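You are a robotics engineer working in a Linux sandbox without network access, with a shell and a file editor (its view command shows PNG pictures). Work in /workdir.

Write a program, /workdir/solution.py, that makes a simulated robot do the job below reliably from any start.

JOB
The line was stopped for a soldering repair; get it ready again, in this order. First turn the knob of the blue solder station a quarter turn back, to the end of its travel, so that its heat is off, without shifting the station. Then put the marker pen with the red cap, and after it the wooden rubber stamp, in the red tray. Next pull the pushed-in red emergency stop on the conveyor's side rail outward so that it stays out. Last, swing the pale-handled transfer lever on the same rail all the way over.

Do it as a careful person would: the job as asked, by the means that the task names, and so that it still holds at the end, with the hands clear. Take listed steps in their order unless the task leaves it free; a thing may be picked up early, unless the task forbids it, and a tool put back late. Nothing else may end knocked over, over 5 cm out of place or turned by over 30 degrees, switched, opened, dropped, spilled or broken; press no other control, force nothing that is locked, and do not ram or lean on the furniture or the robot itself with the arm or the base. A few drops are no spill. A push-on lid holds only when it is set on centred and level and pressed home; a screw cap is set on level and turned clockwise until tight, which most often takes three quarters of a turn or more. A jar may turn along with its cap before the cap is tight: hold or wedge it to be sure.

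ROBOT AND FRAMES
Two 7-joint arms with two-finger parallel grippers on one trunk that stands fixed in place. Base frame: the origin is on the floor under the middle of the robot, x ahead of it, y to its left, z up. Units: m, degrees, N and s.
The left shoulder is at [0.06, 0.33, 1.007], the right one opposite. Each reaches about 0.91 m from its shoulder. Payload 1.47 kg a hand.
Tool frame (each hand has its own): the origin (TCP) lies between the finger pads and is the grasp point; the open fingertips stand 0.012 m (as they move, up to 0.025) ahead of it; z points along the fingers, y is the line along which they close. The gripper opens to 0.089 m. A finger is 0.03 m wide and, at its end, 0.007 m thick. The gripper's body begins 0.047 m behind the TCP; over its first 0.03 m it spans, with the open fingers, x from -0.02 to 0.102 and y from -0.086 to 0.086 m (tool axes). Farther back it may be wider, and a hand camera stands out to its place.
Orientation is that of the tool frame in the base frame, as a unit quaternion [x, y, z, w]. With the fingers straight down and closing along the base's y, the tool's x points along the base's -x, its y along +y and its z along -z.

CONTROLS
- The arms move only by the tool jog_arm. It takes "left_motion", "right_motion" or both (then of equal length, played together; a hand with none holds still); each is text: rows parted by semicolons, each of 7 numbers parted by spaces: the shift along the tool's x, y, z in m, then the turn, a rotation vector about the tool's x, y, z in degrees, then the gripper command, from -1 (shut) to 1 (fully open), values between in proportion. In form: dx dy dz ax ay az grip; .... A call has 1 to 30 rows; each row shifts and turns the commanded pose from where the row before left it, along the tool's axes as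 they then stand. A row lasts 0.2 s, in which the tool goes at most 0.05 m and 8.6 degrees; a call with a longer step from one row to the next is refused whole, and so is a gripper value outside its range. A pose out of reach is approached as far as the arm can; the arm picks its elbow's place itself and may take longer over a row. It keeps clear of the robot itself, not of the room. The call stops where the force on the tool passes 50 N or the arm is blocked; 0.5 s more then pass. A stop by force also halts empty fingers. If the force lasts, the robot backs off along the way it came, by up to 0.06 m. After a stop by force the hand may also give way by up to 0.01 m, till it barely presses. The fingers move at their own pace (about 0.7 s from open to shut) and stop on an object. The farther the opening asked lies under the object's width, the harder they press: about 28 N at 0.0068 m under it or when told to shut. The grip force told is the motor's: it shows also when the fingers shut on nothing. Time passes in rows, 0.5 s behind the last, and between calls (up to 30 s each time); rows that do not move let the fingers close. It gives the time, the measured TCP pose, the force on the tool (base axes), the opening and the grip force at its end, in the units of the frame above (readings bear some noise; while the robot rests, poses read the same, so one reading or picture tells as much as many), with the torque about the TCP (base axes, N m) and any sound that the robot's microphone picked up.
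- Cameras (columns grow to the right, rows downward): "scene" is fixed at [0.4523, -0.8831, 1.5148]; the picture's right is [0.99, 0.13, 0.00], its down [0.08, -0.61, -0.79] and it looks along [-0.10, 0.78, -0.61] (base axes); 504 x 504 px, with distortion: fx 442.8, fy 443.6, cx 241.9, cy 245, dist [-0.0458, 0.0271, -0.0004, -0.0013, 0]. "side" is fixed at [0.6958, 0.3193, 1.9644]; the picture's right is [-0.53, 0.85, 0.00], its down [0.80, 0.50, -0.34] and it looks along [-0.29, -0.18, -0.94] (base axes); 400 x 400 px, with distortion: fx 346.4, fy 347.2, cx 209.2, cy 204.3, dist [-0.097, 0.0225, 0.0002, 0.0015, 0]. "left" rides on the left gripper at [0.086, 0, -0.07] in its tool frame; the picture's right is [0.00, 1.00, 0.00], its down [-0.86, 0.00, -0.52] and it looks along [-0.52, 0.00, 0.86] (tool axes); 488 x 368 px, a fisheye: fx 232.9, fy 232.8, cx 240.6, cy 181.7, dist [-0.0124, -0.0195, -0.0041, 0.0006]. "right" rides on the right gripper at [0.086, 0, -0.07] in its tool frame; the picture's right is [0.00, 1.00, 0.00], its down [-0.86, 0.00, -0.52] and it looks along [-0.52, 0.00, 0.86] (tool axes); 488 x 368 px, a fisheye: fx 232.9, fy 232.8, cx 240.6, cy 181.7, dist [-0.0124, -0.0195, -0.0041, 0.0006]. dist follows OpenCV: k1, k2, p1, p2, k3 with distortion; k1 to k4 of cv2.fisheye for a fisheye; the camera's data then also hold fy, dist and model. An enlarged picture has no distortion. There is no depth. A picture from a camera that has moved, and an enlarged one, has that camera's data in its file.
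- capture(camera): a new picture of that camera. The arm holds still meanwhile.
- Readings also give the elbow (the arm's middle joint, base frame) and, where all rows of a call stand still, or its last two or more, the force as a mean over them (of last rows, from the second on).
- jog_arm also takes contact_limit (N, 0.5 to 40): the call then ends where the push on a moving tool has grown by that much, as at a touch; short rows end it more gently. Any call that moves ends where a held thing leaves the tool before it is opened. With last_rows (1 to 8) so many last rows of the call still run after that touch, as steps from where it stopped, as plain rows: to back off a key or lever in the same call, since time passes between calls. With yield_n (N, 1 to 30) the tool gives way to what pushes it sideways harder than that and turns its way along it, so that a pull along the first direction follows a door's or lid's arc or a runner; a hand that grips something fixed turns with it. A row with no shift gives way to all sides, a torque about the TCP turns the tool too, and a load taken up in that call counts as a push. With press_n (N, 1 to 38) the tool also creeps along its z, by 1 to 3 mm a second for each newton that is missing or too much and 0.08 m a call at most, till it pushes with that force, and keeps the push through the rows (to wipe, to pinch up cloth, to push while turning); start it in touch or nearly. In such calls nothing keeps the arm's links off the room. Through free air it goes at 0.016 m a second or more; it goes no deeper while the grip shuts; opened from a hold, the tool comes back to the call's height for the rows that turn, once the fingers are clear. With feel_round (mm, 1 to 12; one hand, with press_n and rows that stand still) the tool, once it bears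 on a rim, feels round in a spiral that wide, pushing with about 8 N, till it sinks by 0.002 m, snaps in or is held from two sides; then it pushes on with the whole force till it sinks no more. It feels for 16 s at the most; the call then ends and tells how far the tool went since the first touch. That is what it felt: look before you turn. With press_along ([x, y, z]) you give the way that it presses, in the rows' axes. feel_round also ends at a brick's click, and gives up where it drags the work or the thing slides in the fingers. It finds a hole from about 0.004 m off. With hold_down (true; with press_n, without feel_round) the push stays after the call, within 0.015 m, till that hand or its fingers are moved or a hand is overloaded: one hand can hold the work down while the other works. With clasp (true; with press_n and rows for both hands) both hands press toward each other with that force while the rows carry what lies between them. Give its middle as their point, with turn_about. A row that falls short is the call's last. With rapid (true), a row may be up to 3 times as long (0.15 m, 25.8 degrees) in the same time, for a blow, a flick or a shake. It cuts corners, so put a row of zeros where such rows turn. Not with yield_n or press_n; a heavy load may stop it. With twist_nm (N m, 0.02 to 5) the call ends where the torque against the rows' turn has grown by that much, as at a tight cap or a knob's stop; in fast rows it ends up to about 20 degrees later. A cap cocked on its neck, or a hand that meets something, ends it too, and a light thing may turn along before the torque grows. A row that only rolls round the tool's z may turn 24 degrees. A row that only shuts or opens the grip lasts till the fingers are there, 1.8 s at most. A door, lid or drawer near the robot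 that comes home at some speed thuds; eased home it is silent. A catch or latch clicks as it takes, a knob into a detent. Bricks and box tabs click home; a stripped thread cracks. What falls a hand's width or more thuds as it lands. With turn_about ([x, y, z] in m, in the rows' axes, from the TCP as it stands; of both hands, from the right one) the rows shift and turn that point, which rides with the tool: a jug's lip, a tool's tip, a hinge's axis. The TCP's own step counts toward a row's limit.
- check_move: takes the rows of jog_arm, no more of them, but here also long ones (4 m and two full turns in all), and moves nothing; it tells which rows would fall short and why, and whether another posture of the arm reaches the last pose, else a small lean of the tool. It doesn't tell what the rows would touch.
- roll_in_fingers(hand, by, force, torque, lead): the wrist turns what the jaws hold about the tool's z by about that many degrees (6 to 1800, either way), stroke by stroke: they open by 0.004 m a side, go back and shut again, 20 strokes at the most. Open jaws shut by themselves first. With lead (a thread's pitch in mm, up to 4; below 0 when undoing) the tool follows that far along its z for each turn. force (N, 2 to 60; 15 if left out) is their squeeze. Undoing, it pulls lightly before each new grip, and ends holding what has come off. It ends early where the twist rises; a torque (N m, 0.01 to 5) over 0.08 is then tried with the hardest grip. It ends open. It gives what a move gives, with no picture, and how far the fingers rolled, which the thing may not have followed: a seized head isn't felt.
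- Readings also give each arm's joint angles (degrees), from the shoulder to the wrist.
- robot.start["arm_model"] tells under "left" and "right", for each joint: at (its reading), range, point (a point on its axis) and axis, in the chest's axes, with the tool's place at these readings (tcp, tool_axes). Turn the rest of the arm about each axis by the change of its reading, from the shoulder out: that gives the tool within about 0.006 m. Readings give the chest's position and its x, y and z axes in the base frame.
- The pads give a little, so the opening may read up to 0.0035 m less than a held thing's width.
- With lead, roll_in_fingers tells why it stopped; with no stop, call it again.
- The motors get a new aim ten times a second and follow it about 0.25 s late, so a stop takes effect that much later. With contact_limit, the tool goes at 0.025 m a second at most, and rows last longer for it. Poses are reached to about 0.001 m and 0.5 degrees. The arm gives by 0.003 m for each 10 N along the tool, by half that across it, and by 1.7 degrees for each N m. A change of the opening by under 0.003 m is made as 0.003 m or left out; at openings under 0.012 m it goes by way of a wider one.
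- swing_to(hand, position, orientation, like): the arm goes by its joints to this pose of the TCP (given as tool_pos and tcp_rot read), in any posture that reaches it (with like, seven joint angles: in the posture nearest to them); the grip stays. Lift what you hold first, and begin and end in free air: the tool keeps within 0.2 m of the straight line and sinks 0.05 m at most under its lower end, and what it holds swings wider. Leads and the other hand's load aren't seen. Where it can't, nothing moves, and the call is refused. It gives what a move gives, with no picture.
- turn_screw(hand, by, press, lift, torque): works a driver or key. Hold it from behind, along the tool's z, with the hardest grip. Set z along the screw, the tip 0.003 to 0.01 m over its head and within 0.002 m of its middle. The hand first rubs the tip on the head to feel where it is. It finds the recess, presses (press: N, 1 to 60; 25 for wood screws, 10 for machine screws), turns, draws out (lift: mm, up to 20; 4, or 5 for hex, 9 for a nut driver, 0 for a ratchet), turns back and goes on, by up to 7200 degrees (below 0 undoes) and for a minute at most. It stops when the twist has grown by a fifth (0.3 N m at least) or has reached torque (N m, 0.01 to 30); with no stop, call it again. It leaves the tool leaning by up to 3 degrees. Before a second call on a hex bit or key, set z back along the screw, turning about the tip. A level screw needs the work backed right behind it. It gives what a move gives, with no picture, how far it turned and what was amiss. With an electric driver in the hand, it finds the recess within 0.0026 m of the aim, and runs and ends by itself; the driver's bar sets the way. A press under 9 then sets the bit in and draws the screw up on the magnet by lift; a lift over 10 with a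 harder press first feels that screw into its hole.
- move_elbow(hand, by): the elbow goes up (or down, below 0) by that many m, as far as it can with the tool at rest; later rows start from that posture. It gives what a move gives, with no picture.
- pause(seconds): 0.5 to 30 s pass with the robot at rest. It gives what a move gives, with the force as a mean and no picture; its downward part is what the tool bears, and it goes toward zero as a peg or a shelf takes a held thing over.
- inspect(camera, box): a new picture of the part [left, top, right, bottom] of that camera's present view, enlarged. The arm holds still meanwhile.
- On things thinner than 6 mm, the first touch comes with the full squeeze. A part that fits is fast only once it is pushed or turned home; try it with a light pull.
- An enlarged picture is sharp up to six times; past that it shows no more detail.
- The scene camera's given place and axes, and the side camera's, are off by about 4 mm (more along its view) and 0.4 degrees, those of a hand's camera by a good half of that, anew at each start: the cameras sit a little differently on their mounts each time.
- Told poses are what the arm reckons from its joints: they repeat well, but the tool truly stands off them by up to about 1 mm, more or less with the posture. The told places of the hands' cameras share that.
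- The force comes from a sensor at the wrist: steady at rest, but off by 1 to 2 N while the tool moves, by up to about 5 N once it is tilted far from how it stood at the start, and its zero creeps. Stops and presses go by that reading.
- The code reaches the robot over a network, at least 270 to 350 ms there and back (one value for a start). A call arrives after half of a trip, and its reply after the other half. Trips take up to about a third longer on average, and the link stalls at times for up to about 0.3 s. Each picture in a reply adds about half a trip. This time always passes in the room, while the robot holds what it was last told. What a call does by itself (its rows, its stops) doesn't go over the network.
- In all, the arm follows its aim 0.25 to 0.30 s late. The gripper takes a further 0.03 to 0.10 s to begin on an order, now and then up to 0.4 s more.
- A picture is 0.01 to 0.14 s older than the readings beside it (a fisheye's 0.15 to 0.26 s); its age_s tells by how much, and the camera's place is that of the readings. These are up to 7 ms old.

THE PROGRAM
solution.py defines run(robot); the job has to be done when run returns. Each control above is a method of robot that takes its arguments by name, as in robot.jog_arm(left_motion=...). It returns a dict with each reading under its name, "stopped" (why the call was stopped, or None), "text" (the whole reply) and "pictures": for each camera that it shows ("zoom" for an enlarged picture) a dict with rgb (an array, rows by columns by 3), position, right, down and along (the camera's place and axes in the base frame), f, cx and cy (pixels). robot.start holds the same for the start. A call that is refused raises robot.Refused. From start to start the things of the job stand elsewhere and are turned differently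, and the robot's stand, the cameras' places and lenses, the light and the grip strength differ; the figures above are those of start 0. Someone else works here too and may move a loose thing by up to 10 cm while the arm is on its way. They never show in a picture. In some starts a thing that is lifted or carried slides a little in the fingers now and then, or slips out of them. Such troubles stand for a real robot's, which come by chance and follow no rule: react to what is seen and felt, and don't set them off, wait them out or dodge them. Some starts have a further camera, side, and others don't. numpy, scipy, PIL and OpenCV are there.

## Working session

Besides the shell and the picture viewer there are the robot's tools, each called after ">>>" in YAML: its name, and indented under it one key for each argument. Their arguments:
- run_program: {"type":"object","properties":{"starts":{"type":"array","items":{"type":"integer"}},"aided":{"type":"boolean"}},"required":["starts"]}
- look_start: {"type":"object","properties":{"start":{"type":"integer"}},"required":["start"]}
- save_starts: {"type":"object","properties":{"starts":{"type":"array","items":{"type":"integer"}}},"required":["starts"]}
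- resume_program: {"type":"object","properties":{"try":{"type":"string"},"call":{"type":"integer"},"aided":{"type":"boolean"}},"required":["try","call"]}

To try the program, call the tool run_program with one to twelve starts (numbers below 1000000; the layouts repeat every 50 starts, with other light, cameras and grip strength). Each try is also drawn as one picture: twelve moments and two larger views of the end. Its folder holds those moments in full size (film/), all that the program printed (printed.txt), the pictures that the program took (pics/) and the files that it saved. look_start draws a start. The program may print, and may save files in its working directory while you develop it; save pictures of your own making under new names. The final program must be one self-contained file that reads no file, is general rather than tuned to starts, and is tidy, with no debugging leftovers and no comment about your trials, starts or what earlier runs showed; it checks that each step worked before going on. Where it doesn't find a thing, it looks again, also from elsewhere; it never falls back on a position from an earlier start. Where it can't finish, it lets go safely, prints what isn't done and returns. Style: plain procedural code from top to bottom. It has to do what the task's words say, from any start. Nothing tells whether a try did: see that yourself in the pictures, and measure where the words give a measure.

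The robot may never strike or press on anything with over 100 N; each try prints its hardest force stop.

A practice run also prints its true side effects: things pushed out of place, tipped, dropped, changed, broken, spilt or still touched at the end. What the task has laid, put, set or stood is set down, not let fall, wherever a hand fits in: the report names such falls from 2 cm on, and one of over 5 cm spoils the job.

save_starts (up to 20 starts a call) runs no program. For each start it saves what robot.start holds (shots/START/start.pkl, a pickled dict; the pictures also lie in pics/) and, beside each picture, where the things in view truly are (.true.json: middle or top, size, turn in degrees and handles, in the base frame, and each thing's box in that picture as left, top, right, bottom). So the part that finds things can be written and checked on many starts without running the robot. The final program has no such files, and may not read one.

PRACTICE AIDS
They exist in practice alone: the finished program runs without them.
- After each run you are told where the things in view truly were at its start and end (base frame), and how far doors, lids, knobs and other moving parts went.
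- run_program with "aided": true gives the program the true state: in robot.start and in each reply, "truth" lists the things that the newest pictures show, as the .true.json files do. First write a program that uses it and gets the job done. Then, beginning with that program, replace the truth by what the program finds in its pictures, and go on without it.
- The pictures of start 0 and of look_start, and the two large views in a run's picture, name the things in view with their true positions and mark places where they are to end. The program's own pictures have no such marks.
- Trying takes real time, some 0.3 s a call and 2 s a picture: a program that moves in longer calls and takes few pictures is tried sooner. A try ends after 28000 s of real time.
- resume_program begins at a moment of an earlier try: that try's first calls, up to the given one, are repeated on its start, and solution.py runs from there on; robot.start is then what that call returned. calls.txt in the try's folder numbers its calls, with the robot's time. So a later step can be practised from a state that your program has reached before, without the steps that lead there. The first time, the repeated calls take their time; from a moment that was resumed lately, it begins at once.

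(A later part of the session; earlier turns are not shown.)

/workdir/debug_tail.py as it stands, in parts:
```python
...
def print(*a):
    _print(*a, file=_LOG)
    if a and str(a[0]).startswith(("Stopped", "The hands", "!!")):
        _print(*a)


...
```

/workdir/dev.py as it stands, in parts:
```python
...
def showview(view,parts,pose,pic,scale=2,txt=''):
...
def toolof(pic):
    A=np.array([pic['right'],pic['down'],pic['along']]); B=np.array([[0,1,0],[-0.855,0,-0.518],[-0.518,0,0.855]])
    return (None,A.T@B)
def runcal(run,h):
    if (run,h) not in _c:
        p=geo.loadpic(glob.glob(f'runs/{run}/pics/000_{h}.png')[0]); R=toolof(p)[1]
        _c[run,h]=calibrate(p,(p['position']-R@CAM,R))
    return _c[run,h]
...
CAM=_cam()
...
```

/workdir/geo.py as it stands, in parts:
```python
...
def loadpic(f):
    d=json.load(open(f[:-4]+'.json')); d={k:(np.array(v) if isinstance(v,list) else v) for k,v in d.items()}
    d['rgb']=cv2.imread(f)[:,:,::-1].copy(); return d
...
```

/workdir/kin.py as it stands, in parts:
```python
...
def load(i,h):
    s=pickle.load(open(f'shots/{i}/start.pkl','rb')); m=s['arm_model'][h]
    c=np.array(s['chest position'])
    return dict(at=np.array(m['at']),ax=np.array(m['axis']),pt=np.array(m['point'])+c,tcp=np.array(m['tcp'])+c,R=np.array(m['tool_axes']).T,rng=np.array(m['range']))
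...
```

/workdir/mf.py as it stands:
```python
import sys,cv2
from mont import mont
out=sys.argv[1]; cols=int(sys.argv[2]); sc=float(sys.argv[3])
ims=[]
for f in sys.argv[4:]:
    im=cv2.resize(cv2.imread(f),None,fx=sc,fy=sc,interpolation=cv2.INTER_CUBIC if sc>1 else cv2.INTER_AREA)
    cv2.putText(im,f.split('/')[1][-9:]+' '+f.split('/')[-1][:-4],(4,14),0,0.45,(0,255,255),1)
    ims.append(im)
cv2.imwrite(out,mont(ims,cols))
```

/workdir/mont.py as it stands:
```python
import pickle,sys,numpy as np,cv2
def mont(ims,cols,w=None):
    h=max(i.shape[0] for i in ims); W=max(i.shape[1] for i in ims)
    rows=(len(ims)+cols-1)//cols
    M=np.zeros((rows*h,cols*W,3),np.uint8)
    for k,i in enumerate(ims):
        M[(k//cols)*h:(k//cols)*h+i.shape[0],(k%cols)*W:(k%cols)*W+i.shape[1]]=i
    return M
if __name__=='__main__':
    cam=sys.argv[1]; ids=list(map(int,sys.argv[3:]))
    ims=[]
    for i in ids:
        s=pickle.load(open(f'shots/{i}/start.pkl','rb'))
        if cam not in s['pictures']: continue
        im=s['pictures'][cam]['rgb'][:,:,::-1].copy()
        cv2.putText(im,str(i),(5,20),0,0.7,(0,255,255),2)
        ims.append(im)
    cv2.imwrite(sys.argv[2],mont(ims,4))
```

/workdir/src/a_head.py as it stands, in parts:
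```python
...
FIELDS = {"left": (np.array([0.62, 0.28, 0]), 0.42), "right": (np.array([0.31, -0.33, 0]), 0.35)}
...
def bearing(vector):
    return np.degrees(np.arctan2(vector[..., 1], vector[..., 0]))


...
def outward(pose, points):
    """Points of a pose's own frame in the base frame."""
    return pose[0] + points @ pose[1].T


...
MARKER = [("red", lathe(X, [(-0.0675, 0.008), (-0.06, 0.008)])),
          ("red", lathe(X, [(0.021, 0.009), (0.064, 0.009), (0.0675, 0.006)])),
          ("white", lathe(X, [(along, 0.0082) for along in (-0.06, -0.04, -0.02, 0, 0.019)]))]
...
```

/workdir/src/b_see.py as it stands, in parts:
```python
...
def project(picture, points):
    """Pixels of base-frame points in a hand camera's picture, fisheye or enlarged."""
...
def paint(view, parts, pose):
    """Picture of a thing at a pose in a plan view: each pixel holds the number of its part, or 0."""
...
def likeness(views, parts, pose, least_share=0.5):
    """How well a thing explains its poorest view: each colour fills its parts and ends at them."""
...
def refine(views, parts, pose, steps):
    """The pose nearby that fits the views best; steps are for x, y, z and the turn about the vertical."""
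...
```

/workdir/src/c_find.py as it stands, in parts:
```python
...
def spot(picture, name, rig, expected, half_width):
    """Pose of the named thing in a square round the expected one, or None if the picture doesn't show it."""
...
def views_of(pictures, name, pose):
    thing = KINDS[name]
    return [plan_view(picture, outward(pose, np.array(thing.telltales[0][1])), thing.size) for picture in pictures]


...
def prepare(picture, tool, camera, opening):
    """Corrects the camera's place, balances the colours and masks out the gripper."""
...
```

```bash
cd /workdir && cat src/f_tasks.py; cat w7.py; cat w5.py; cat dev.py
```

```text
# ---------------------------------------------------------------- the heat knob

def knob_hand(foot, roll, back=0.0):
    """Tool pose that holds the knob from above, rolled clockwise about the knob's axis."""
    rolled = (foot[0], foot[1] @ turn(X, roll))
    return backed(chain(rolled, (np.array([-0.025, 0, 0.0143]), facing(180, -15))), back)


def knob_view(rig, foot, roll):
    reach(rig, "left", knob_hand(foot, roll, 0.05))
    return look(rig, "left", enlarged=True)


def study_knob(rig):
    """The knob's foot and its angle from off, measured in two close views."""
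    for _ in range(4):
        foot = raised(rig.things["solder station"], KNOB_HEIGHT)
        swing(rig, "left", knob_hand(foot, 0, 0.17), KNOB_POSTURE)
        find(rig, "left", "solder station")
        foot = raised(rig.things["solder station"], KNOB_HEIGHT)
        if length(knob_hand(foot, 0, 0.17)[0] - rig.aim["left"][0]) > 0.03:
            continue
        pictures = [knob_view(rig, foot, roll) for roll in (-22, 22)]
        foot = fit_knob(pictures, foot)
        angles = [pointer_angle(picture, foot) for picture in pictures] if foot else [None]
        if None not in angles and abs(angles[0] - angles[1]) < 8:
            return foot, np.mean(angles)
    raise RuntimeError("the knob can't be made out")


def turn_knob(rig, foot, amount):
    """Turns the knob anticlockwise in strokes, and ends with the fingers open round it."""
    strokes = int(np.ceil(amount / 48))
    half = amount / strokes / 2
    stroke = [knob_hand(foot, half * (1 - 2 * share)) for share in eased(2 * half / 6)]
    rig.opening["left"] = KNOB_WIDTH + 0.011
    reach(rig, "left", knob_hand(foot, half, 0.04))
    ready = go(rig, "left", knob_hand(foot, half), 0.006, contact_limit=4)
    for number in range(strokes):
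        if not ready or (number and not follow(rig, "left", [*stroke[-2::-1], knob_hand(foot, half)])):
            return
        set_fingers(rig, "left", KNOB_WIDTH - 0.0055)
        ready = holds(rig, "left", KNOB_WIDTH) and follow(rig, "left", stroke)
        set_fingers(rig, "left", KNOB_WIDTH + 0.01)


def switch_heat_off(rig):
    find(rig, "left", "solder station")
    for _ in range(3):
        foot, angle = study_knob(rig)
        set_bench(rig, foot[0][2] - KNOB_HEIGHT)
        if angle > KNOB_OFF:
            turn_knob(rig, foot, angle + 3)
            reach(rig, "left", backed(rig.aim["left"], 0.05))
            picture = look(rig, "left", enlarged=True)
            foot = fit_knob([picture], foot)
            angle = pointer_angle(picture, foot) if foot else None
        rig.opening["left"] = OPEN
        if angle is not None and angle <= KNOB_OFF:
            return
    raise RuntimeError("the knob doesn't go to its end")


# ---------------------------------------------------------------- the marker and the stamp

def make_room(rig, name):
    """Slides the tray, once and not far, away from a thing that lies too close to it for the fingers."""
    options = [] if rig.nudged else nudges(rig, name)
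    if not options:
        return
    _, first, last = min(options, key=lambda option: option[0])
    rig.opening["left"] = 0
    if travel(rig, raised(first, 0.03)) and go(rig, "left", first, 0.006, contact_limit=4):
        rig.nudged = True
        go(rig, "left", last, 0.005, contact_limit=10)
        go(rig, "left", (rig.aim["left"][0] + 0.25 * (first[0] - last[0]), last[1]))


def close_in(rig, tool, width):
    """Brings the open fingers round a thing, by touch where they come near the surface; tells whether they are."""
    surface, advance = surface_under(rig, tool[0]), fingertip(width) - fingertip(rig.opening["left"])
    by_touch = outward(tool, finger_points(width))[:, 2].min() < surface + 0.004
    start, goal = backed(tool, 0.04), raised(tool, -0.005 - advance)
    path = glide(rig.aim["left"], start, 0.008) + glide(start, tool, 0.006)
    touched = not follow(rig, "left", path + (glide(tool, goal, 0.002) if by_touch else []), contact_limit=4)
    if rig.aim["left"][0][2] > tool[0][2] + 0.007:
        return False
    if by_touch:
        set_bench(rig, rig.bench + outward(rig.aim["left"], finger_points(rig.opening["left"]))[:, 2].min() - surface)
    return not (touched or by_touch) or go(rig, "left", raised(rig.aim["left"], advance + 0.002))


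def pick(rig, name):
    """Closes the left hand on a thing, looking again from over it and from close by; tells whether it holds it."""
    choice = plan(rig, name, grips(rig, name))
    if choice:
        rig.opening["left"] = choice[0].opening
        travel(rig, backed(chain(rig.things[name], choice[0].pose), 0.13))
        find(rig, "left", name)
        choice = plan(rig, name, grips(rig, name))
    if not choice:
        return False
    grip = choice[0]
    rig.opening["left"] = grip.opening
    if not travel(rig, backed(chain(rig.things[name], grip.pose), 0.05)):
        return False
    pose = confirm([look(rig, "left")], name, rig.things[name])
    if pose is None:
        return False
    rig.things[name], tool = pose, chain(pose, grip.pose)
    if close_in(rig, tool, grip.width):
        set_fingers(rig, "left", 0)
        if holds(rig, "left", grip.width):
            held = relative(rig.things[name], rig.aim["left"])
            rig.load = SimpleNamespace(name=name, pose=held, width=grip.width, cost=0)
            return True
        set_fingers(rig, "left", grip.opening)
    rig.misses.append(tool)
    return False


def lower(rig, tool):
    """Lowers the load till it rests; gives how much higher that is than the tool pose has it."""
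    if go(rig, "left", raised(tool, 0.008), 0.006, contact_limit=3):
        fingers = outward(tool, finger_points(rig.load.width + RELEASE))
        room = fingers[:, 2].min() - surface_under(rig, tool[0])
        go(rig, "left", raised(tool, -min(0.025, room)), 0.002, contact_limit=3)
    return rig.aim["left"][0][2] - tool[0][2]


def let_go(rig):
    rig.things[rig.load.name] = chain(rig.aim["left"], relative(rig.load.pose, (np.zeros(3), LEVEL)))
    set_fingers(rig, "left", rig.load.width + RELEASE)
    rig.load = None


def put_back(rig):
    """Sets the load down where it was taken from."""
    tool = chain(rig.things[rig.load.name], rig.load.pose)
    if travel(rig, raised(tool, 0.04)):
        lower(rig, tool)


def deliver(rig, name):
    """Carries the load to the tray and lowers it there, unless it slips out; one that finds no place is put back.
    A touch that comes early is taken for the floor only after another look."""
    for attempt, allowance in enumerate((0.012, 0.03, 0.038)):
        choice = plan(rig, name, [rig.load])
        if not choice:
            break
        tool = choice[1]
        arrived = travel(rig, raised(tool, TRAY_RIM + 0.016))
        if not holds(rig, "left", rig.load.width):
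            return
        if not arrived:
            unwind(rig)
            continue
        tray = confirm([look(rig, "left")], "tray", rig.things["tray"], least_share=0.3)
        if tray:
            tool, rig.things["tray"] = chain(tray, relative(rig.things["tray"], tool)), tray
        if ((tray or attempt) and lower(rig, tool) < allowance) or not holds(rig, "left", rig.load.width):
            return
        withdraw(rig, "left", 0.17)
        find(rig, "left", "tray")
    put_back(rig)


def put_in_tray(rig, name):
    """Takes a thing to the tray until it is seen inside, or leaning there where the hand can't set it right.
    While it can't be picked up, it is now and then looked for afresh from another side."""
    for attempt in range(15):
        if pick(rig, name):
            deliver(rig, name)
            let_go(rig)
            withdraw(rig, "left", 0.15)
        elif attempt % 3 == 2:
            del rig.things[name]
            swing(rig, "left", vantage(rig, "left", attempt // 3))
        else:
            unwind(rig)
        find(rig, "left", name)
        if in_tray(rig, outward(rig.things[name], KINDS[name].points)).all():
            return
        if not plan(rig, name, grips(rig, name)):
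            if lies_in_tray(rig, name):
                return
            make_room(rig, name)
    require(lies_in_tray(rig, name), f"the hand can't bring the {name} into the tray")


def put_marker_in_tray(rig):
    swing(rig, "left", vantage(rig, "left", 0))
    survey(rig, "left", look(rig, "left"))
    for name in ON_BENCH:
        if name not in rig.things:
            find(rig, "left", name)
    put_in_tray(rig, "marker")
    rig.stowed.append("marker")


def put_stamp_in_tray(rig):
    put_in_tray(rig, "stamp")
    swing(rig, "left", vantage(rig, "left", 2))


# ---------------------------------------------------------------- the emergency stop and the lever

def rail_of(rig):
    """Direction of the rail from the stop toward the bench."""
    along = rig.things["emergency stop"][1][:, 0]
    return along * np.sign(along[1])


def measure(rig, name, standoff, vantages):
    """Fixes a control's place by a far view and one from its standoff, where the hand stays; gives that view."""
    rig.opening["right"] = OPEN
    for number in vantages:
        swing(rig, "right", vantage(rig, "right", number))
        far = find(rig, "right", name)
        if go(rig, "right", standoff(rig)):
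            near = look(rig, "right")
            pose = confirm([far, near], name, rig.things[name], (0.003, 0.003, 0.004, 2))
            if pose:
                rig.things[name] = pose
                return near
        del rig.things[name]
    raise RuntimeError(f"the {name} can't be made out")


def stop_hand(rig, depth):
    """Tool pose, leaning away from the lever, with the fingertips that deep under the top of the stop's cap."""
    rotation = facing(bearing(-rail_of(rig)), -25)
    lowest = (finger_points(STOP_WIDTH) @ rotation[2]).min()
    return rig.things["emergency stop"][0] - (depth + lowest) * Z, rotation


def stop_standoff(rig):
    return backed(stop_hand(rig, 0.015), 0.06)


def stop_height(rig, picture):
    pose = confirm([picture], "emergency stop", rig.things["emergency stop"], (0, 0, 0.004, 0))
    require(pose, "the emergency stop can't be made out")
    return pose[0][2]


def pull_stop(rig):
    pushed_in, out = stop_height(rig, measure(rig, "emergency stop", stop_standoff, (0, 2, 3))), 0.0
    standoff, rig.opening["right"] = rig.aim["right"], STOP_WIDTH + 0.021
    for depth in (0.015, 0.012, 0.018, 0.009):
        tool = stop_hand(rig, depth - out)
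        reach(rig, "right", backed(tool, 0.04))
        if go(rig, "right", tool, 0.006, contact_limit=4):
            set_fingers(rig, "right", 0)
            if holds(rig, "right", STOP_WIDTH):
                go(rig, "right", raised(rig.aim["right"], STOP_TRAVEL + 0.003 - out), 0.003, contact_limit=15)
            set_fingers(rig, "right", STOP_WIDTH + 0.021)
        reach(rig, "right", standoff)
        out = stop_height(rig, look(rig, "right")) - pushed_in
        if out > STOP_TRAVEL - 0.003:
            return
    raise RuntimeError("the stop doesn't stay out")


def lever_at(rig, angle):
    """Pose of the lever when it is swung by an angle along the rail, away from the stop."""
    return rig.things["lever"][0], turn(np.cross(Z, rail_of(rig)), angle)


def lever_hand(rig, angle, lean=LEVER_THROW / 2):
    """Tool pose that holds the end of the lever, which swivels between the fingers."""
    return outward(lever_at(rig, angle), LEVER_GRIP * Z), facing(bearing(-rail_of(rig)), lean)


def lever_arc(rig, first, last, step):
    return [lever_hand(rig, first + share * (last - first)) for share in eased(abs(last - first) / step)]


def lever_standoff(rig):
    return backed(lever_hand(rig, 0, 0), 0.09)


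def lever_angle(rig, picture):
    """How far over the picture shows the lever."""
    views = views_of([picture], "lever", lever_at(rig, LEVER_THROW / 2))
    angle = max(range(-4, LEVER_THROW + 8), key=lambda angle: gain(views, LEVER, lever_at(rig, angle)))
    require(likeness(views, LEVER[:2], lever_at(rig, angle)) > LIKE_ENOUGH, "the lever can't be made out")
    return angle


def swing_lever(rig):
    measure(rig, "lever", lever_standoff, (1, 0, 3))
    rig.opening["right"], angle = LEVER_WIDTH + 0.03, 0
    for _ in range(3):
        reach(rig, "right", backed(lever_hand(rig, angle), 0.045))
        if go(rig, "right", lever_hand(rig, angle), 0.006, contact_limit=4):
            set_fingers(rig, "right", 0)
            if holds(rig, "right", LEVER_WIDTH):
                near = max(angle, LEVER_THROW - 5)
                if follow(rig, "right", lever_arc(rig, angle, near, 4)):
                    follow(rig, "right", lever_arc(rig, near, LEVER_THROW + 4, 1), contact_limit=7)
            set_fingers(rig, "right", LEVER_WIDTH + 0.03)
        withdraw(rig, "right", 0.17)
        angle = lever_angle(rig, look(rig, "right"))
        if angle >= LEVER_THROW - 2:
            withdraw(rig, "right", 0.22)
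            return
        reach(rig, "right", backed(lever_hand(rig, angle), 0.09))
    raise RuntimeError("the lever doesn't stay over")


# ---------------------------------------------------------------- the job

def set_up(robot):
    """Reads the start: the hands and their cameras."""
    rig = SimpleNamespace(robot=robot, readings=dict(robot.start), aim={}, opening={}, cameras={}, things={},
                          bench=BENCH_GUESS, load=None, stowed=[], misses=[], nudged=False)
    for hand in SHOULDERS:
        rig.aim[hand], rig.opening[hand] = pose_of(rig, hand), OPEN
        picture = robot.start["pictures"].get(hand) or robot.capture(camera=hand)["pictures"][hand]
        rig.cameras[hand] = calibrate(picture, rig.aim[hand])
    return rig


def stand_down(rig):
    """Sets down what is held, opens the hands and draws them clear."""
    if rig.load:
        put_back(rig)
    for hand in SHOULDERS:
        set_fingers(rig, hand, min(OPEN, rig.readings[hand + "_gripper_width"] + 0.015))
        withdraw(rig, hand, 0.2)


def run(robot):
    steps = [("turn the heat off", switch_heat_off), ("put the marker in the tray", put_marker_in_tray),
             ("put the stamp in the tray", put_stamp_in_tray), ("pull the emergency stop out", pull_stop),
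             ("swing the lever over", swing_lever)]
    rig = set_up(robot)
    try:
        swing(rig, "right", vantage(rig, "right", 2))
        while steps:
            steps[0][1](rig)
            print("Done:", steps.pop(0)[0])
    except (RuntimeError, robot.Refused) as trouble:
        print(f"Stopped: {trouble}. Not done:", "; ".join(title for title, _ in steps))
        try:
            stand_down(rig)
        except (RuntimeError, robot.Refused) as hindrance:
            print(f"The hands could not be drawn clear: {hindrance}")
from dev import *
def show(run,ns,name,w):
    for n in ns:
        p=geo.loadpic(f'runs/{run}/pics/{n:03d}_left.png'); R=toolof(p)[1]
        p=prepare(p,(p['position']-R@CAM,R),runcal(run,'left'),w)
        f=spot(p,name,SimpleNamespace(bench=0.765,things={}),(FIELDS['left'][0],LEVEL),0.42)
        print(run,n,'tcp',(p['position']-R@CAM).round(3),None if f is None else (f[0].round(3),round(float(bearing(f[1][:,0])),1)))
if __name__=='__main__':
    show('020_start30',(34,36,45,50),'marker',0.041)
    show('020_start32',(35,37,46,51),'marker',0.041)
    show('020_start33',(33,39,44),'marker',0.041)
    show('020_start34',(33,36,45,50),'marker',0.041)
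    show('020_start36',(34,40,45),'marker',0.041)
    show('020_start39',(52,54,62,67),'stamp',0.055)
# whole-field search on every recorded picture: wrong matches and misses
from dev import *
from multiprocessing import Pool
cv2.setNumThreads(1)
S=[s for s in pickle.load(open('set2.pkl','rb')) if 'deliver' not in s['who']]
name=sys.argv[1]; key={'stamp':'stamp','marker':'pen'}[name]
def one(s):
    pic=runpic(s['run'],s['n'],'left')
    rig=SimpleNamespace(bench=0.765,things={'tray':(np.array([*s['tray'][0][:2],0.765]),turn(Z,s['tray'][1]))}); c=np.array(s[key][0])
    f=spot(pic,name,rig,(FIELDS['left'][0],LEVEL),FIELDS['left'][1])
    u,v=project(pic,c); vis=0<u<487 and 0<v<367 and pic['free'][int(v),int(u)]>0
    if f is None: return None,vis
    return (length(outward(f,0.038*Z*(name=='stamp'))-c),f[0],likeness(views_of([pic],name,f),KINDS[name].parts,f)),vis
if __name__=='__main__':
    with Pool(2) as p: R=p.map(one,S,chunksize=4)
    print(name,len(S),'visible',sum(r[1] for r in R),'visible but none',sum(r[1] and r[0] is None for r in R))
    e=np.array([r[0][0] for r in R if r[0]]); print('err',np.percentile(e,[50,90,97])*1000)
    for s,r in zip(S,R):
        if r[0] and r[0][0]>0.03: print('  ',s['run'],s['n'],s['who'],s[key],'vis',r[1],'err %.0f'%(r[0][0]*1000),r[0][1],'%.2f'%r[0][2])
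import glob,sys
src=''.join(open(f).read() for f in sorted(glob.glob('/workdir/src/[a-f]_*.py')))
exec(compile(src,'src','exec'))
import geo,pickle,time
from mont import mont
np.set_printoptions(precision=4,suppress=True,linewidth=170)
def showview(view,parts,pose,pic,scale=2,txt=''):
    o=(np.arange(view.size)-(view.size-1)/2)*view.step
    c,r=project(pic,view.centre+o[:,None,None]*X+o[None,:,None]*Y)
    im=cv2.remap(pic['rgb'],c.astype(np.float32),r.astype(np.float32),cv2.INTER_LINEAR)[:,:,::-1].copy()
    ev=cv2.cvtColor(((view.evidence[[p for p in parts if len(p)==2][-1][0]]+1)*127).astype(np.uint8),cv2.COLOR_GRAY2BGR)
    out=[]
    for a in (im,ev):
        a=cv2.resize(a,None,fx=scale,fy=scale,interpolation=cv2.INTER_NEAREST)
        if pose is not None:
            l=cv2.resize(paint(view,parts,pose),None,fx=scale,fy=scale,interpolation=cv2.INTER_NEAREST)
            for k in range(1,len(parts)+1):
                cs,_=cv2.findContours((l==k).astype(np.uint8),cv2.RETR_LIST,cv2.CHAIN_APPROX_NONE); cv2.drawContours(a,cs,-1,(0,255,0),1)
        out.append(a)
    out=np.hstack(out); cv2.putText(out,txt,(3,12),0,0.42,(0,255,255),1)
    return out
def tool(s,h): return np.array(s[h+'_tool_pos']),Rotation.from_quat(s[h+'_tcp_rot']).as_matrix()
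_c={}
def cal(i,h):
    if (i,h) not in _c: s=geo.start(i); _c[i,h]=calibrate(s['pictures'][h],tool(s,h))
    return _c[i,h]
def startpic(i,h):
    s=geo.start(i); return prepare(s['pictures'][h],tool(s,h),cal(i,h),OPEN)
def toolof(pic):
    A=np.array([pic['right'],pic['down'],pic['along']]); B=np.array([[0,1,0],[-0.855,0,-0.518],[-0.518,0,0.855]])
    return (None,A.T@B)
def runcal(run,h):
    if (run,h) not in _c:
        p=geo.loadpic(glob.glob(f'runs/{run}/pics/000_{h}.png')[0]); R=toolof(p)[1]
        _c[run,h]=calibrate(p,(p['position']-R@CAM,R))
    return _c[run,h]
def _cam():
    s=geo.start(1);p,R=tool(s,'left'); return R.T@(s['pictures']['left']['position']-p)
CAM=_cam()
import re,os
def runinfo(run):
    """picture number -> (call number, opening at that time, log line)"""
    d=f'runs/{run}'
    ns=sorted({int(os.path.basename(f)[:3]) for f in glob.glob(d+'/pics/*.png')})[1:]
    w={'l':OPEN,'r':OPEN}; out={0:(0,dict(w))}
    for l in open(d+'/log.txt' if os.path.exists(d+'/log.txt') else d+'/printed.txt'):
        m=re.match(r'\s*(\d+) t\s*[\d.]+ ([lr]) .* w(0\.\d+) ',l)
        if m: w[m[2]]=float(m[3])
        m=re.match(r'\s*(\d+) (capture|inspect) ',l)
        if m and ns: out[ns.pop(0)]=(int(m[1]),dict(w))
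    return out
def runpic(run,n,h):
    p=geo.loadpic(glob.glob(f'runs/{run}/pics/{n:03d}_{h if n==0 else "*"}.png')[0]); R=toolof(p)[1]
    return prepare(p,(p['position']-R@CAM,R),runcal(run,h),runinfo(run).get(n,(0,{'l':OPEN,'r':OPEN}))[1][h[0]])
def callpic(run,call,h):
    return runpic(run,[n for n,v in runinfo(run).items() if v[0]==call][0],h)
def truepose(T,name):
    if name=='solder station': return np.array(T['solder station heat knob']['pivot'])-0.028*Z,np.eye(3)
    if name=='tray': t=T['red reject tray']; return np.array([*t.get('top',t.get('centre'))[:2],0.765]),turn(Z,t['yaw'])
    if name=='marker': t=T['marker pen']; return np.array(t['centre']),turn(Z,t['yaw'])
    if name=='stamp': t=T['rubber stamp']; return np.array([*t['centre'][:2],0.765]),turn(Z,t['yaw'])
    if name=='emergency stop': return np.array(T[name]['centre'])+0.011*Z,turn(Z,90)
    if name=='lever': return np.array(T['transfer lever']['pivot']),np.eye(3)
```

```bash
cd /workdir && P=runs/023_start437/pics; python mf.py v/a.png 3 1 $P/004_left.png $P/008_left.png $P/032_left.png $P/035_left.png $P/037_left.png $P/041_left.png $P/044_left.png $P/046_left.png $P/050_left.png; sed -n 25,70p runs/023_start437/calls.txt
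```

```text
25 57.9 s jog_arm
26 58.2 s capture
27 60.9 s jog_arm
28 61.2 s capture
29 64.0 s jog_arm
30 65.7 s swing_to
31 66.1 s capture
32 69.9 s jog_arm
33 70.2 s capture
34 73.0 s jog_arm
35 73.3 s capture
36 76.2 s jog_arm
37 77.3 s swing_to
38 77.6 s capture
39 81.4 s jog_arm
40 81.7 s capture
41 84.5 s jog_arm
42 84.8 s capture
43 87.6 s jog_arm
44 89.8 s swing_to
45 90.2 s capture
46 91.8 s swing_to
47 92.1 s capture
48 94.8 s swing_to
49 95.2 s capture
50 98.6 s swing_to
51 99.0 s capture
52 101.7 s swing_to
53 102.0 s capture
54 107.5 s jog_arm
55 107.9 s capture
56 111.4 s jog_arm
57 111.7 s capture
58 114.6 s jog_arm
59 115.7 s swing_to
60 116.0 s capture
61 119.6 s jog_arm
62 120.0 s capture
63 122.7 s jog_arm
64 123.1 s capture
65 125.9 s jog_arm
66 127.0 s swing_to
67 127.3 s capture
68 131.0 s jog_arm
69 131.3 s capture
70 134.2 s jog_arm
```

View /workdir/v/a.png

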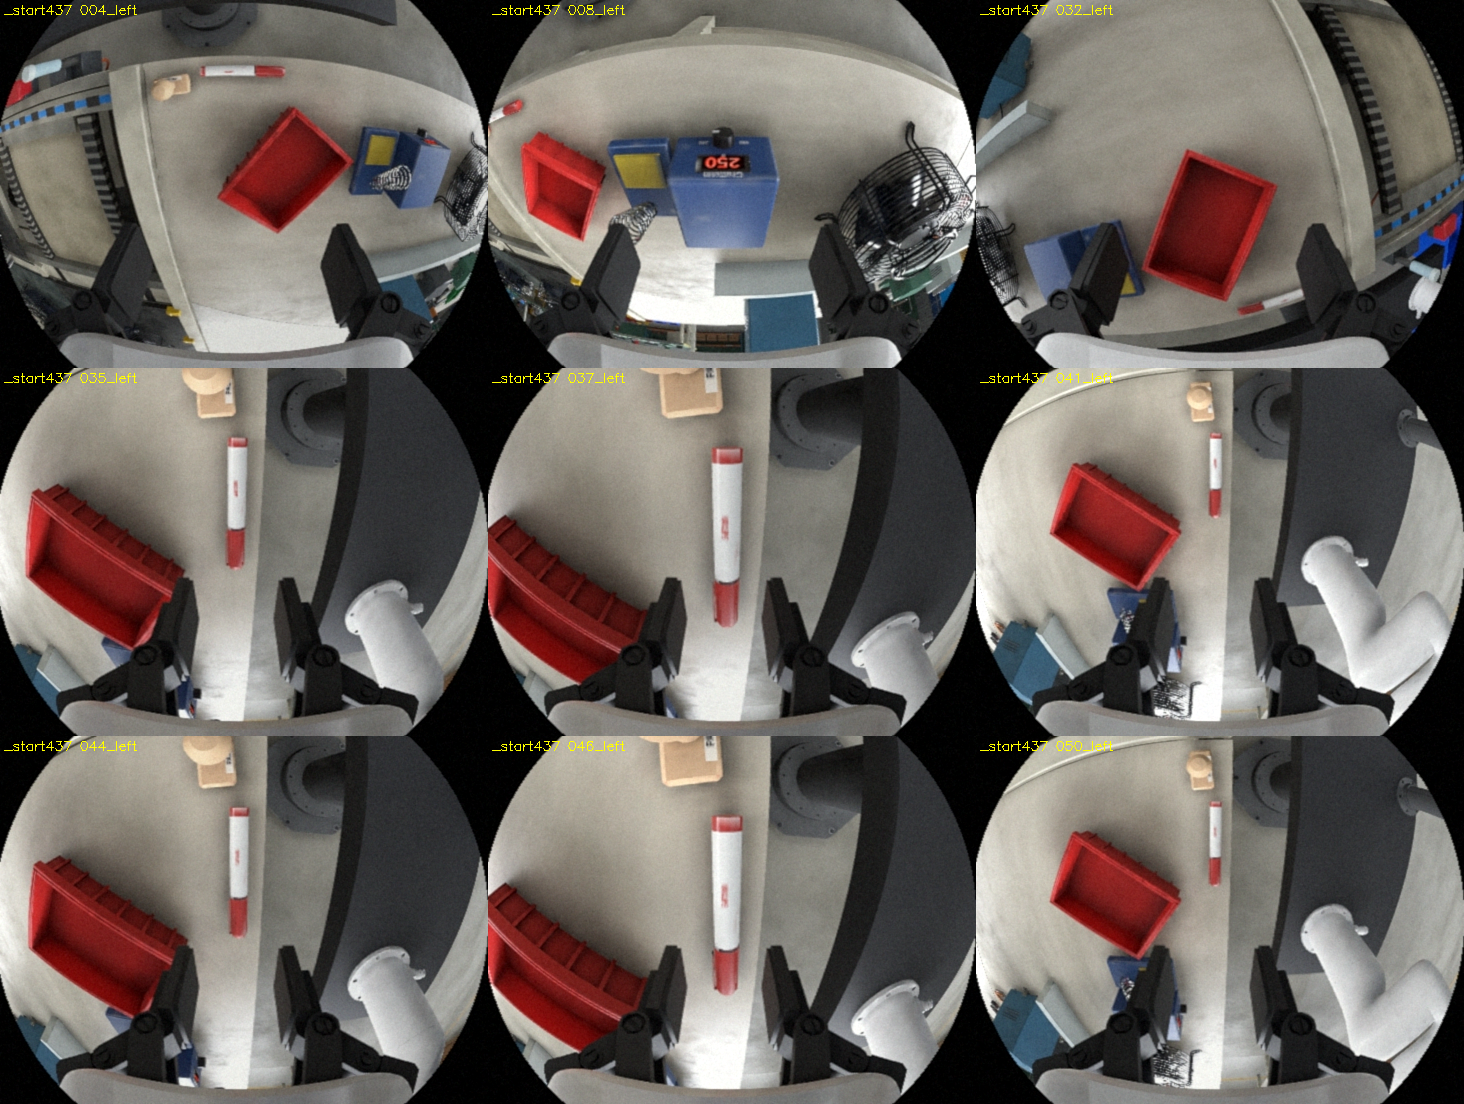

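```bash
cd /workdir && cat > x1.py <<'E'
from dev import *
run='023_start437'
def pic(n,w=0.041):
    p=geo.loadpic(f'runs/{run}/pics/{n:03d}_left.png'); R=toolof(p)[1]
    return prepare(p,(p['position']-R@CAM,R),runcal(run,'left'),w)
print(runcal(run,'left'))
rig=SimpleNamespace(bench=0.765,things={})
ims=[]
def marks(view,parts,pose):
    labels=paint(view,parts,pose); inside=(labels>0).astype(np.uint8)
    near,far=(cv2.dilate(inside,np.ones((w,w),np.uint8)) for w in (7,19)); border=(far>near)&(view.known>0)
    o={}
    for k,p in enumerate(parts,1): o[p[0]+str(k)]=round(float(np.mean(view.evidence[p[0]][(labels==k)&(view.known>0)]>0)),2)
    o['border']=round(1-float(np.mean(view.evidence[parts[-1][0]][border]>0)),2); o['known']=round(float(view.known[inside>0].mean()),2)
    return o
for a,b in ((35,37),(44,46)):
    f=spot(pic(a),'marker',rig,(FIELDS['left'][0],LEVEL),0.42); print(a,f[0],bearing(f[1][:,0]))
    for n in (a,b):
        p=pic(n); v=views_of([p],'marker',f); fit=refine(v,MARKER,f,(0.003,0.003,0,2))
        print(n,fit[0],bearing(fit[1][:,0]),likeness(v,MARKER,fit),marks(v[0],MARKER,fit))
        ims.append(showview(v[0],MARKER,fit,p,2,str(n)))
        u,w=project(p,outward(fit,np.array([[-0.05,0,0.008],[-0.01,0,0.008],[0.01,0,0.008],[-0.03,0.02,-0.009],[-0.03,-0.016,-0.009],[-0.03,-0.04,-0.009]])))
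        for uu,ww in zip(u,w):
            c=p['balanced'][int(ww)-1:int(ww)+2,int(uu)-1:int(uu)+2].mean(axis=(0,1)); l=np.log(c+0.02); print('   ',c,'warm %.3f golden %.3f'%(l[0]-l[1],l[1]-l[2]))
cv2.imwrite('v/a.png',mont(ims,2))
E
python x1.py
```

```text
namespace(offset=array([-0.0022,  0.0018,  0.0071]), white=array([1.    , 0.9811, 0.9686], dtype=float32), middle=(240.6, 181.7))
35 [0.307  0.1501 0.774 ] 90.0
35 [0.307  0.1508 0.774 ] 90.0 0.5663265306122449 {'red1': 0.93, 'red2': 0.97, 'white3': 0.99, 'border': 0.57, 'known': 1.0}
    [1.3756 1.4125 1.4137] warm -0.026 golden -0.001
    [1.3923 1.4381 1.4435] warm -0.032 golden -0.004
    [1.3916 1.4371 1.4393] warm -0.032 golden -0.001
    [0.918  0.9094 0.8559] warm 0.009 golden 0.059
    [0.9427 0.9262 0.8694] warm 0.017 golden 0.062
    [1.1003 1.08   0.9967] warm 0.018 golden 0.079
37 [0.307  0.1501 0.774 ] 90.0 0.3674496644295302 {'red1': 0.93, 'red2': 0.97, 'white3': 0.98, 'border': 0.37, 'known': 1.0}
    [1.4235 1.4646 1.4638] warm -0.028 golden 0.001
    [1.4271 1.4708 1.4776] warm -0.030 golden -0.005
    [1.3947 1.4381 1.451 ] warm -0.030 golden -0.009
    [0.9572 0.9485 0.8869] warm 0.009 golden 0.066
    [0.9859 0.9621 0.9013] warm 0.024 golden 0.064
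    [1.0909 1.0781 1.0092] warm 0.012 golden 0.065
44 [0.3063 0.15   0.774 ] 90.0
44 [0.3063 0.1498 0.774 ] 89.875 0.5838963963963963 {'red1': 0.87, 'red2': 0.97, 'white3': 1.0, 'border': 0.58, 'known': 1.0}
    [1.4064 1.4456 1.4491] warm -0.027 golden -0.002
    [1.3711 1.4158 1.4269] warm -0.032 golden -0.008
    [1.3831 1.4335 1.4439] warm -0.035 golden -0.007
    [0.9389 0.9271 0.8688] warm 0.012 golden 0.063
    [0.9187 0.9061 0.8425] warm 0.014 golden 0.071
    [1.0696 1.0542 0.98  ] warm 0.014 golden 0.072
46 [0.3063 0.15   0.774 ] 90.0 0.3551454138702461 {'red1': 0.88, 'red2': 0.97, 'white3': 0.99, 'border': 0.36, 'known': 1.0}
    [1.4196 1.4604 1.4642] warm -0.028 golden -0.003
    [1.4162 1.4574 1.4764] warm -0.028 golden -0.013
    [1.4069 1.4432 1.4513] warm -0.025 golden -0.006
    [0.9588 0.9549 0.8987] warm 0.004 golden 0.059
    [0.9762 0.9501 0.8939] warm 0.027 golden 0.060
    [1.104  1.0879 1.0168] warm 0.014 golden 0.066
```

View /workdir/v/a.png

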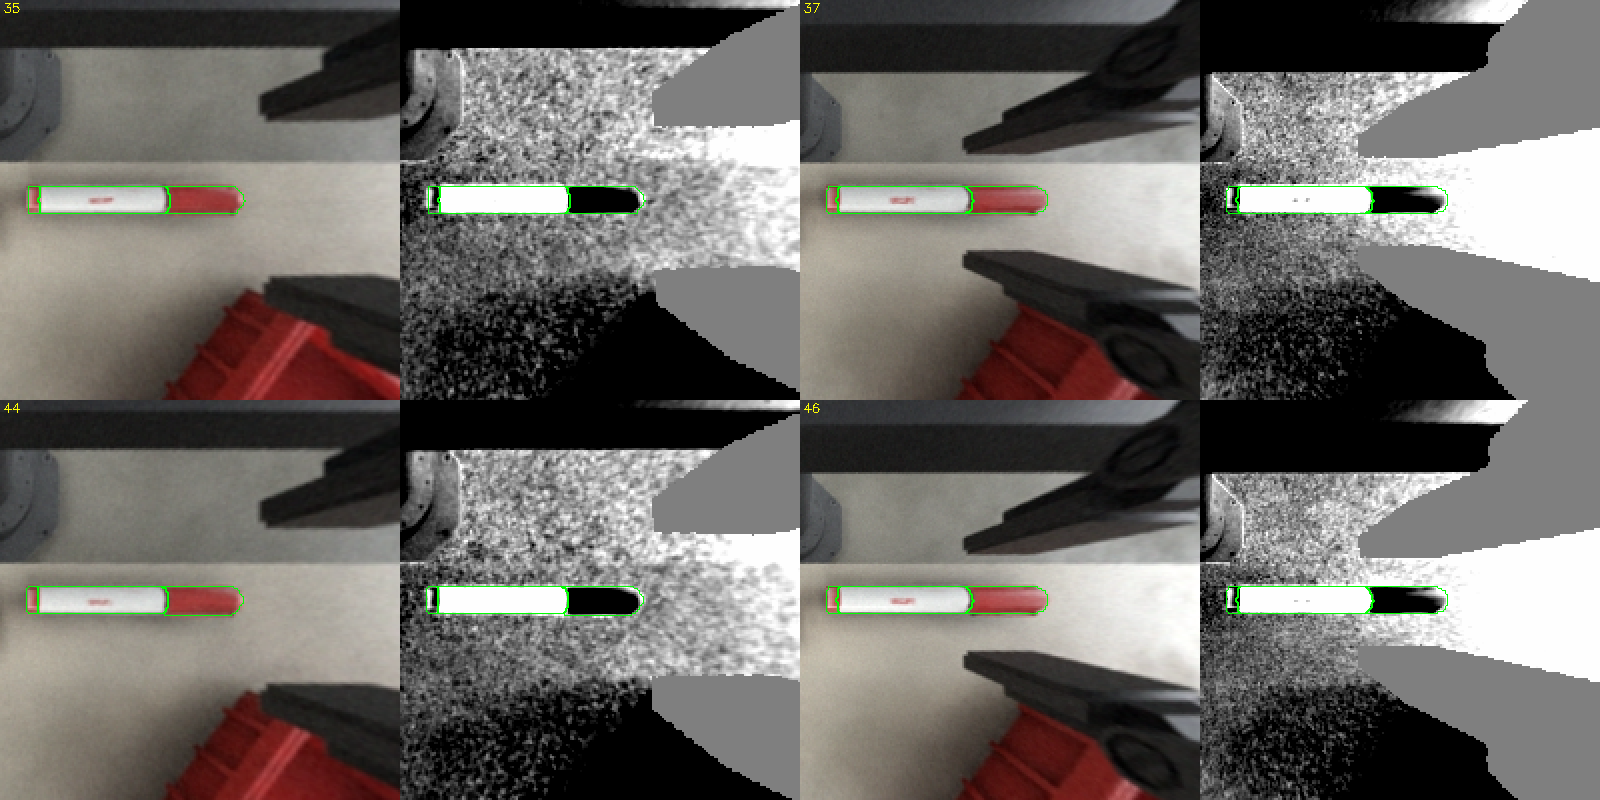

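```bash
cd /workdir && ls shots | wc -l; ls shots | tr '\n' ' '; ls runs | wc -l; cat geo.py | head -60; python - <<'E'
import pickle
S=pickle.load(open('set2.pkl','rb')); print(len(S)); print(S[0]); print(len({s['run'] for s in S}))
E
ls runs/023_start437; cat runs/023_start437/calls.txt | head -5; cat debug_tail.py; nproc
```

```text
20
0 1 10 11 12 13 14 15 16 17 18 19 2 3 4 5 6 7 8 9 160
import numpy as np,cv2,json,glob,pickle
def loadpic(f):
    d=json.load(open(f[:-4]+'.json')); d={k:(np.array(v) if isinstance(v,list) else v) for k,v in d.items()}
    d['rgb']=cv2.imread(f)[:,:,::-1].copy(); return d
def truth(i):
    T={}
    for f in glob.glob(f'shots/{i}/pics/*.true.json'):
        for t in json.load(open(f))['things']: T[t['name']]=t
    return T
def start(i): return pickle.load(open(f'shots/{i}/start.pkl','rb'))
def project(c,P):
    A=np.array([c['right'],c['down'],c['along']]); v=(np.asarray(P,float)-c['position'])@A.T
    x,y,z=v[...,0],v[...,1],v[...,2]
    if c.get('model')=='fisheye':
        r=np.hypot(x,y)+1e-12; t=np.arctan2(r,z); k=c['dist']; td=t*(1+k[0]*t**2+k[1]*t**4+k[2]*t**6+k[3]*t**8); a,b=x/r*td,y/r*td
    else:
        a,b=x/z,y/z
        if 'dist' in c:
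            k=c['dist']; r2=a*a+b*b; g=1+k[0]*r2+k[1]*r2*r2+k[4]*r2**3
            a,b=a*g+2*k[2]*a*b+k[3]*(r2+2*a*a),b*g+k[2]*(r2+2*b*b)+2*k[3]*a*b
    return np.stack([c['f']*a+c['cx'],c.get('fy',c['f'])*b+c['cy']],-1)
def ortho(c,o,u,v,nu,nv,res):
    U,V=np.meshgrid((np.arange(nu)-nu/2)*res,(np.arange(nv)-nv/2)*res)
    P=np.array(o)+U[...,None]*np.array(u)+V[...,None]*np.array(v)
    uv=project(c,P).astype(np.float32)
    im=cv2.remap(c['rgb'],uv[...,0],uv[...,1],cv2.INTER_CUBIC)[:,:,::-1].copy()
    step=int(round(0.01/res))
    for i in range(nu//2%step,nu,step):
        for j in range(nv//2%step,nv,step): cv2.circle(im,(i,j),2 if (i==nu//2 and j==nv//2) else 1,(0,255,0) if (i==nu//2 or j==nv//2) else (255,255,0),-1)
    return im
600
{'run': '010_start10', 'n': 4, 'call': 3, 'who': 'look<find<switch_heat_off', 'stamp': [[0.767, 0.051, 0.803], -145.0, 0], 'pen': [[0.416, 0.105, 0.774], -113.0, 0], 'tray': [[0.623, 0.243, 0.79], -97.0, 0]}
48
calls.txt
film
film.png
pics
printed.txt
solution.py
1 1.4 s jog_arm
2 6.3 s swing_to
3 6.6 s capture
4 13.6 s swing_to
5 15.3 s jog_arm


# ======== development logging only ========
import sys as _sys
np.set_printoptions(precision=4, suppress=True, linewidth=200)
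_N = [0]
_LOG = open("log.txt", "w", buffering=1)
_print = print


def print(*a):
    _print(*a, file=_LOG)
    if a and str(a[0]).startswith(("Stopped", "The hands", "!!")):
        _print(*a)


_TRUTH = {}
_NAMES = {"marker": "marker pen", "stamp": "rubber stamp", "tray": "red reject tray", "solder station": "solder station heat knob",
          "emergency stop": "emergency stop", "lever": "transfer lever"}


def _who():
    f, names = _sys._getframe(2), []
    while f and f.f_code.co_name != "run" and len(names) < 6:
        if f.f_code.co_name not in ("follow", "go", "<listcomp>", "wrapped", "<genexpr>"):
            names.append(f.f_code.co_name)
        f = f.f_back
    return "<".join(names[:3])


def _truth(reply):
    for t in reply.get("truth", []):
        _TRUTH[t["name"]] = t


def _state():
    out = []
    for n, t in _TRUTH.items():
        key = (t.get("centre", t.get("top")), t.get("yaw"), t.get("tilt"), t.get("now"))
        if _TRUTH_OLD.get(n) != key:
            _TRUTH_OLD[n] = key
            out.append("%s=%s" % (n.split()[-1], [k for k in key if k is not None]))
    return (" TRUTH " + " ".join(out)) if out else ""


_TRUTH_OLD = {}


class _Spy:
    def __init__(self, robot):
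        self._robot, self.start, self.Refused = robot, robot.start, robot.Refused
        _truth(robot.start)
        print(_state())

    def __getattr__(self, name):
        def call(**kw):
            _N[0] += 1
            try:
                r = getattr(self._robot, name)(**kw)
            except self.Refused as e:
                print(_N[0], name, "REFUSED", e, _who())
                raise
            _truth(r)
            h = kw.get("hand") or ("left" if "left_motion" in kw else "right" if "right_motion" in kw else None)
            if h and h + "_tool_pos" in r:
                rows = len(kw.get(h + "_motion", "").split(";"))
                print("%3d t%5.1f %s %s r%d %s p%s F%s w%.4f J%s%s%s%s" % (
                    _N[0], r["time_s"], h[0], name[:5], rows, _who(), r[h + "_tool_pos"], r[h + "_ft_force"], r[h + "_gripper_width"],
                    [round(a) for a in r[h + "_joint angles"]], " STOPPED " + str(r["stopped"]) if r["stopped"] else "",
                    "".join(" " + l for l in r["text"].split("\n") if l.startswith("heard")), _state()))
            else:
                print("%3d %s %s%s" % (_N[0], name, _who(), _state()))
            return r
        return call


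def _err(name, pose):
    t = _TRUTH.get(_NAMES[name])
    if pose is None:
        return "None"
    s = "%s yaw %.1f%s" % (pose[0], bearing(pose[1][:, 0]), "" if pose[1][2, 2] > 0.8 else " LYING")
    if t:
        s += " err %s" % ((pose[0] - np.array(t.get("pivot", t.get("centre", t.get("top")))))[:2] * 1000).round(1)
    return s


def _wrap(name, show):
    inner = globals()[name]

    def wrapped(*a, **k):
        r = inner(*a, **k)
        text = show(a, r)
        if text:
            print("      ", name, text)
        return r
    globals()[name] = wrapped


_wrap("spot", lambda a, r: "%s %s%s" % (a[1], _err(a[1], r), "" if r is None else " like %.2f" % likeness(views_of([a[0]], a[1], r), KINDS[a[1]].parts, r)))
_wrap("confirm", lambda a, r: "%s %s%s" % (a[1], _err(a[1], r), " like %.2f" % likeness(views_of(a[0], a[1], r or a[2]), KINDS[a[1]].parts, r or a[2], 0.3)))
_wrap("fit_knob", lambda a, r: _err("solder station", r))
_wrap("pointer_angle", lambda a, r: str(r))
_wrap("lever_angle", lambda a, r: str(r))
_wrap("settle", lambda a, r: "" if r else "NOT ARRIVED by %s %s" % ((a[0].aim[a[1]][0] - a[3][0]) * 1000, turn_between(a[3][1], a[0].aim[a[1]][1]).round(1)))
_wrap("plan", lambda a, r: "None" if r is None else "w%.0f/%.0f tilt %.0f twist %.0f at %s in tray %s" % (r[0].width*1000, getattr(r[0],"opening",0)*1000,
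    np.degrees(np.arccos(-r[1][1][2, 2])), wound("left", r[1])[1], r[1][0], inward(a[0].things["tray"], r[1][0])))


def _inhand(a, r):
    rig = a[0]
    if not rig.load or _NAMES[rig.load.name] not in _TRUTH:
        return ""
    t = _TRUTH[_NAMES[rig.load.name]]
    tool = pose_of(rig, "left")
    pose = chain(tool, relative(rig.load.pose, (np.zeros(3), LEVEL)))
    centre = outward(pose, 0.038 * Z * (rig.load.name == "stamp"))
    return "IN HAND off by (tool axes) %s yaw %.0f vs %s tilt %s" % (
        ((np.array(t["centre"]) - centre) @ tool[1] * 1000).round(1), bearing(pose[1][:, 0]), t.get("yaw"), t.get("tilt"))


_wrap("look", _inhand)
_wrap("nudges", lambda a, r: "NUDGES %d" % len(r))
_run = run


def run(robot):
    _run(_Spy(robot))
2
```

>>> save_starts:
  starts: [5000,5001,5002,5003,5004,5005,5006,5007,5008,5009,5010,5011,5012,5013,5014,5015,5016,5017,5018,5019]

```text
shots/5000: start.pkl, pics/000_scene.true.json, pics/000_right.true.json, pics/000_left.true.json, pics/000_side.true.json
shots/5001: start.pkl, pics/000_scene.true.json, pics/000_right.true.json, pics/000_left.true.json, pics/000_side.true.json
shots/5002: start.pkl, pics/000_scene.true.json, pics/000_right.true.json, pics/000_left.true.json, pics/000_side.true.json
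shots/5003: start.pkl, pics/000_scene.true.json, pics/000_right.true.json, pics/000_left.true.json, pics/000_side.true.json
shots/5004: start.pkl, pics/000_scene.true.json, pics/000_right.true.json, pics/000_left.true.json, pics/000_side.true.json
shots/5005: start.pkl, pics/000_scene.true.json, pics/000_right.true.json, pics/000_left.true.json, pics/000_side.true.json
shots/5006: start.pkl, pics/000_scene.true.json, pics/000_right.true.json, pics/000_left.true.json, pics/000_side.true.json
shots/5007: start.pkl, pics/000_scene.true.json, pics/000_right.true.json, pics/000_left.true.json, pics/000_side.true.json
shots/5008: start.pkl, pics/000_scene.true.json, pics/000_right.true.json, pics/000_left.true.json, pics/000_side.true.json
shots/5009: start.pkl, pics/000_scene.true.json, pics/000_right.true.json, pics/000_left.true.json, pics/000_side.true.json
shots/5010: start.pkl, pics/000_scene.true.json, pics/000_right.true.json, pics/000_left.true.json, pics/000_side.true.json
shots/5011: start.pkl, pics/000_scene.true.json, pics/000_right.true.json, pics/000_left.true.json, pics/000_side.true.json
shots/5012: start.pkl, pics/000_scene.true.json, pics/000_right.true.json, pics/000_left.true.json, pics/000_side.true.json
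shots/5013: start.pkl, pics/000_scene.true.json, pics/000_right.true.json, pics/000_left.true.json, pics/000_side.true.json
shots/5014: start.pkl, pics/000_scene.true.json, pics/000_right.true.json, pics/000_left.true.json, pics/000_side.true.json
shots/5015: start.pkl, pics/000_scene.true.json, pics/000_right.true.json, pics/000_left.true.json, pics/000_side.true.json
shots/5016: start.pkl, pics/000_scene.true.json, pics/000_right.true.json, pics/000_left.true.json, pics/000_side.true.json
shots/5017: start.pkl, pics/000_scene.true.json, pics/000_right.true.json, pics/000_left.true.json, pics/000_side.true.json
shots/5018: start.pkl, pics/000_scene.true.json, pics/000_right.true.json, pics/000_left.true.json, pics/000_side.true.json
shots/5019: start.pkl, pics/000_scene.true.json, pics/000_right.true.json, pics/000_left.true.json, pics/000_side.true.json
```

>>> save_starts:
  starts: [5020,5021,5022,5023,5024,5025,5026,5027,5028,5029,5030,5031,5032,5033,5034,5035,5036,5037,5038,5039]

```text
shots/5020: start.pkl, pics/000_scene.true.json, pics/000_right.true.json, pics/000_left.true.json, pics/000_side.true.json
shots/5021: start.pkl, pics/000_scene.true.json, pics/000_right.true.json, pics/000_left.true.json, pics/000_side.true.json
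shots/5022: start.pkl, pics/000_scene.true.json, pics/000_right.true.json, pics/000_left.true.json, pics/000_side.true.json
shots/5023: start.pkl, pics/000_scene.true.json, pics/000_right.true.json, pics/000_left.true.json, pics/000_side.true.json
shots/5024: start.pkl, pics/000_scene.true.json, pics/000_right.true.json, pics/000_left.true.json, pics/000_side.true.json
shots/5025: start.pkl, pics/000_scene.true.json, pics/000_right.true.json, pics/000_left.true.json, pics/000_side.true.json
shots/5026: start.pkl, pics/000_scene.true.json, pics/000_right.true.json, pics/000_left.true.json, pics/000_side.true.json
shots/5027: start.pkl, pics/000_scene.true.json, pics/000_right.true.json, pics/000_left.true.json, pics/000_side.true.json
shots/5028: start.pkl, pics/000_scene.true.json, pics/000_right.true.json, pics/000_left.true.json, pics/000_side.true.json
shots/5029: start.pkl, pics/000_scene.true.json, pics/000_right.true.json, pics/000_left.true.json, pics/000_side.true.json
shots/5030: start.pkl, pics/000_scene.true.json, pics/000_right.true.json, pics/000_left.true.json, pics/000_side.true.json
shots/5031: start.pkl, pics/000_scene.true.json, pics/000_right.true.json, pics/000_left.true.json, pics/000_side.true.json
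shots/5032: start.pkl, pics/000_scene.true.json, pics/000_right.true.json, pics/000_left.true.json, pics/000_side.true.json
shots/5033: start.pkl, pics/000_scene.true.json, pics/000_right.true.json, pics/000_left.true.json, pics/000_side.true.json
shots/5034: start.pkl, pics/000_scene.true.json, pics/000_right.true.json, pics/000_left.true.json, pics/000_side.true.json
shots/5035: start.pkl, pics/000_scene.true.json, pics/000_right.true.json, pics/000_left.true.json, pics/000_side.true.json
shots/5036: start.pkl, pics/000_scene.true.json, pics/000_right.true.json, pics/000_left.true.json, pics/000_side.true.json
shots/5037: start.pkl, pics/000_scene.true.json, pics/000_right.true.json, pics/000_left.true.json, pics/000_side.true.json
shots/5038: start.pkl, pics/000_scene.true.json, pics/000_right.true.json, pics/000_left.true.json, pics/000_side.true.json
shots/5039: start.pkl, pics/000_scene.true.json, pics/000_right.true.json, pics/000_left.true.json, pics/000_side.true.json
```

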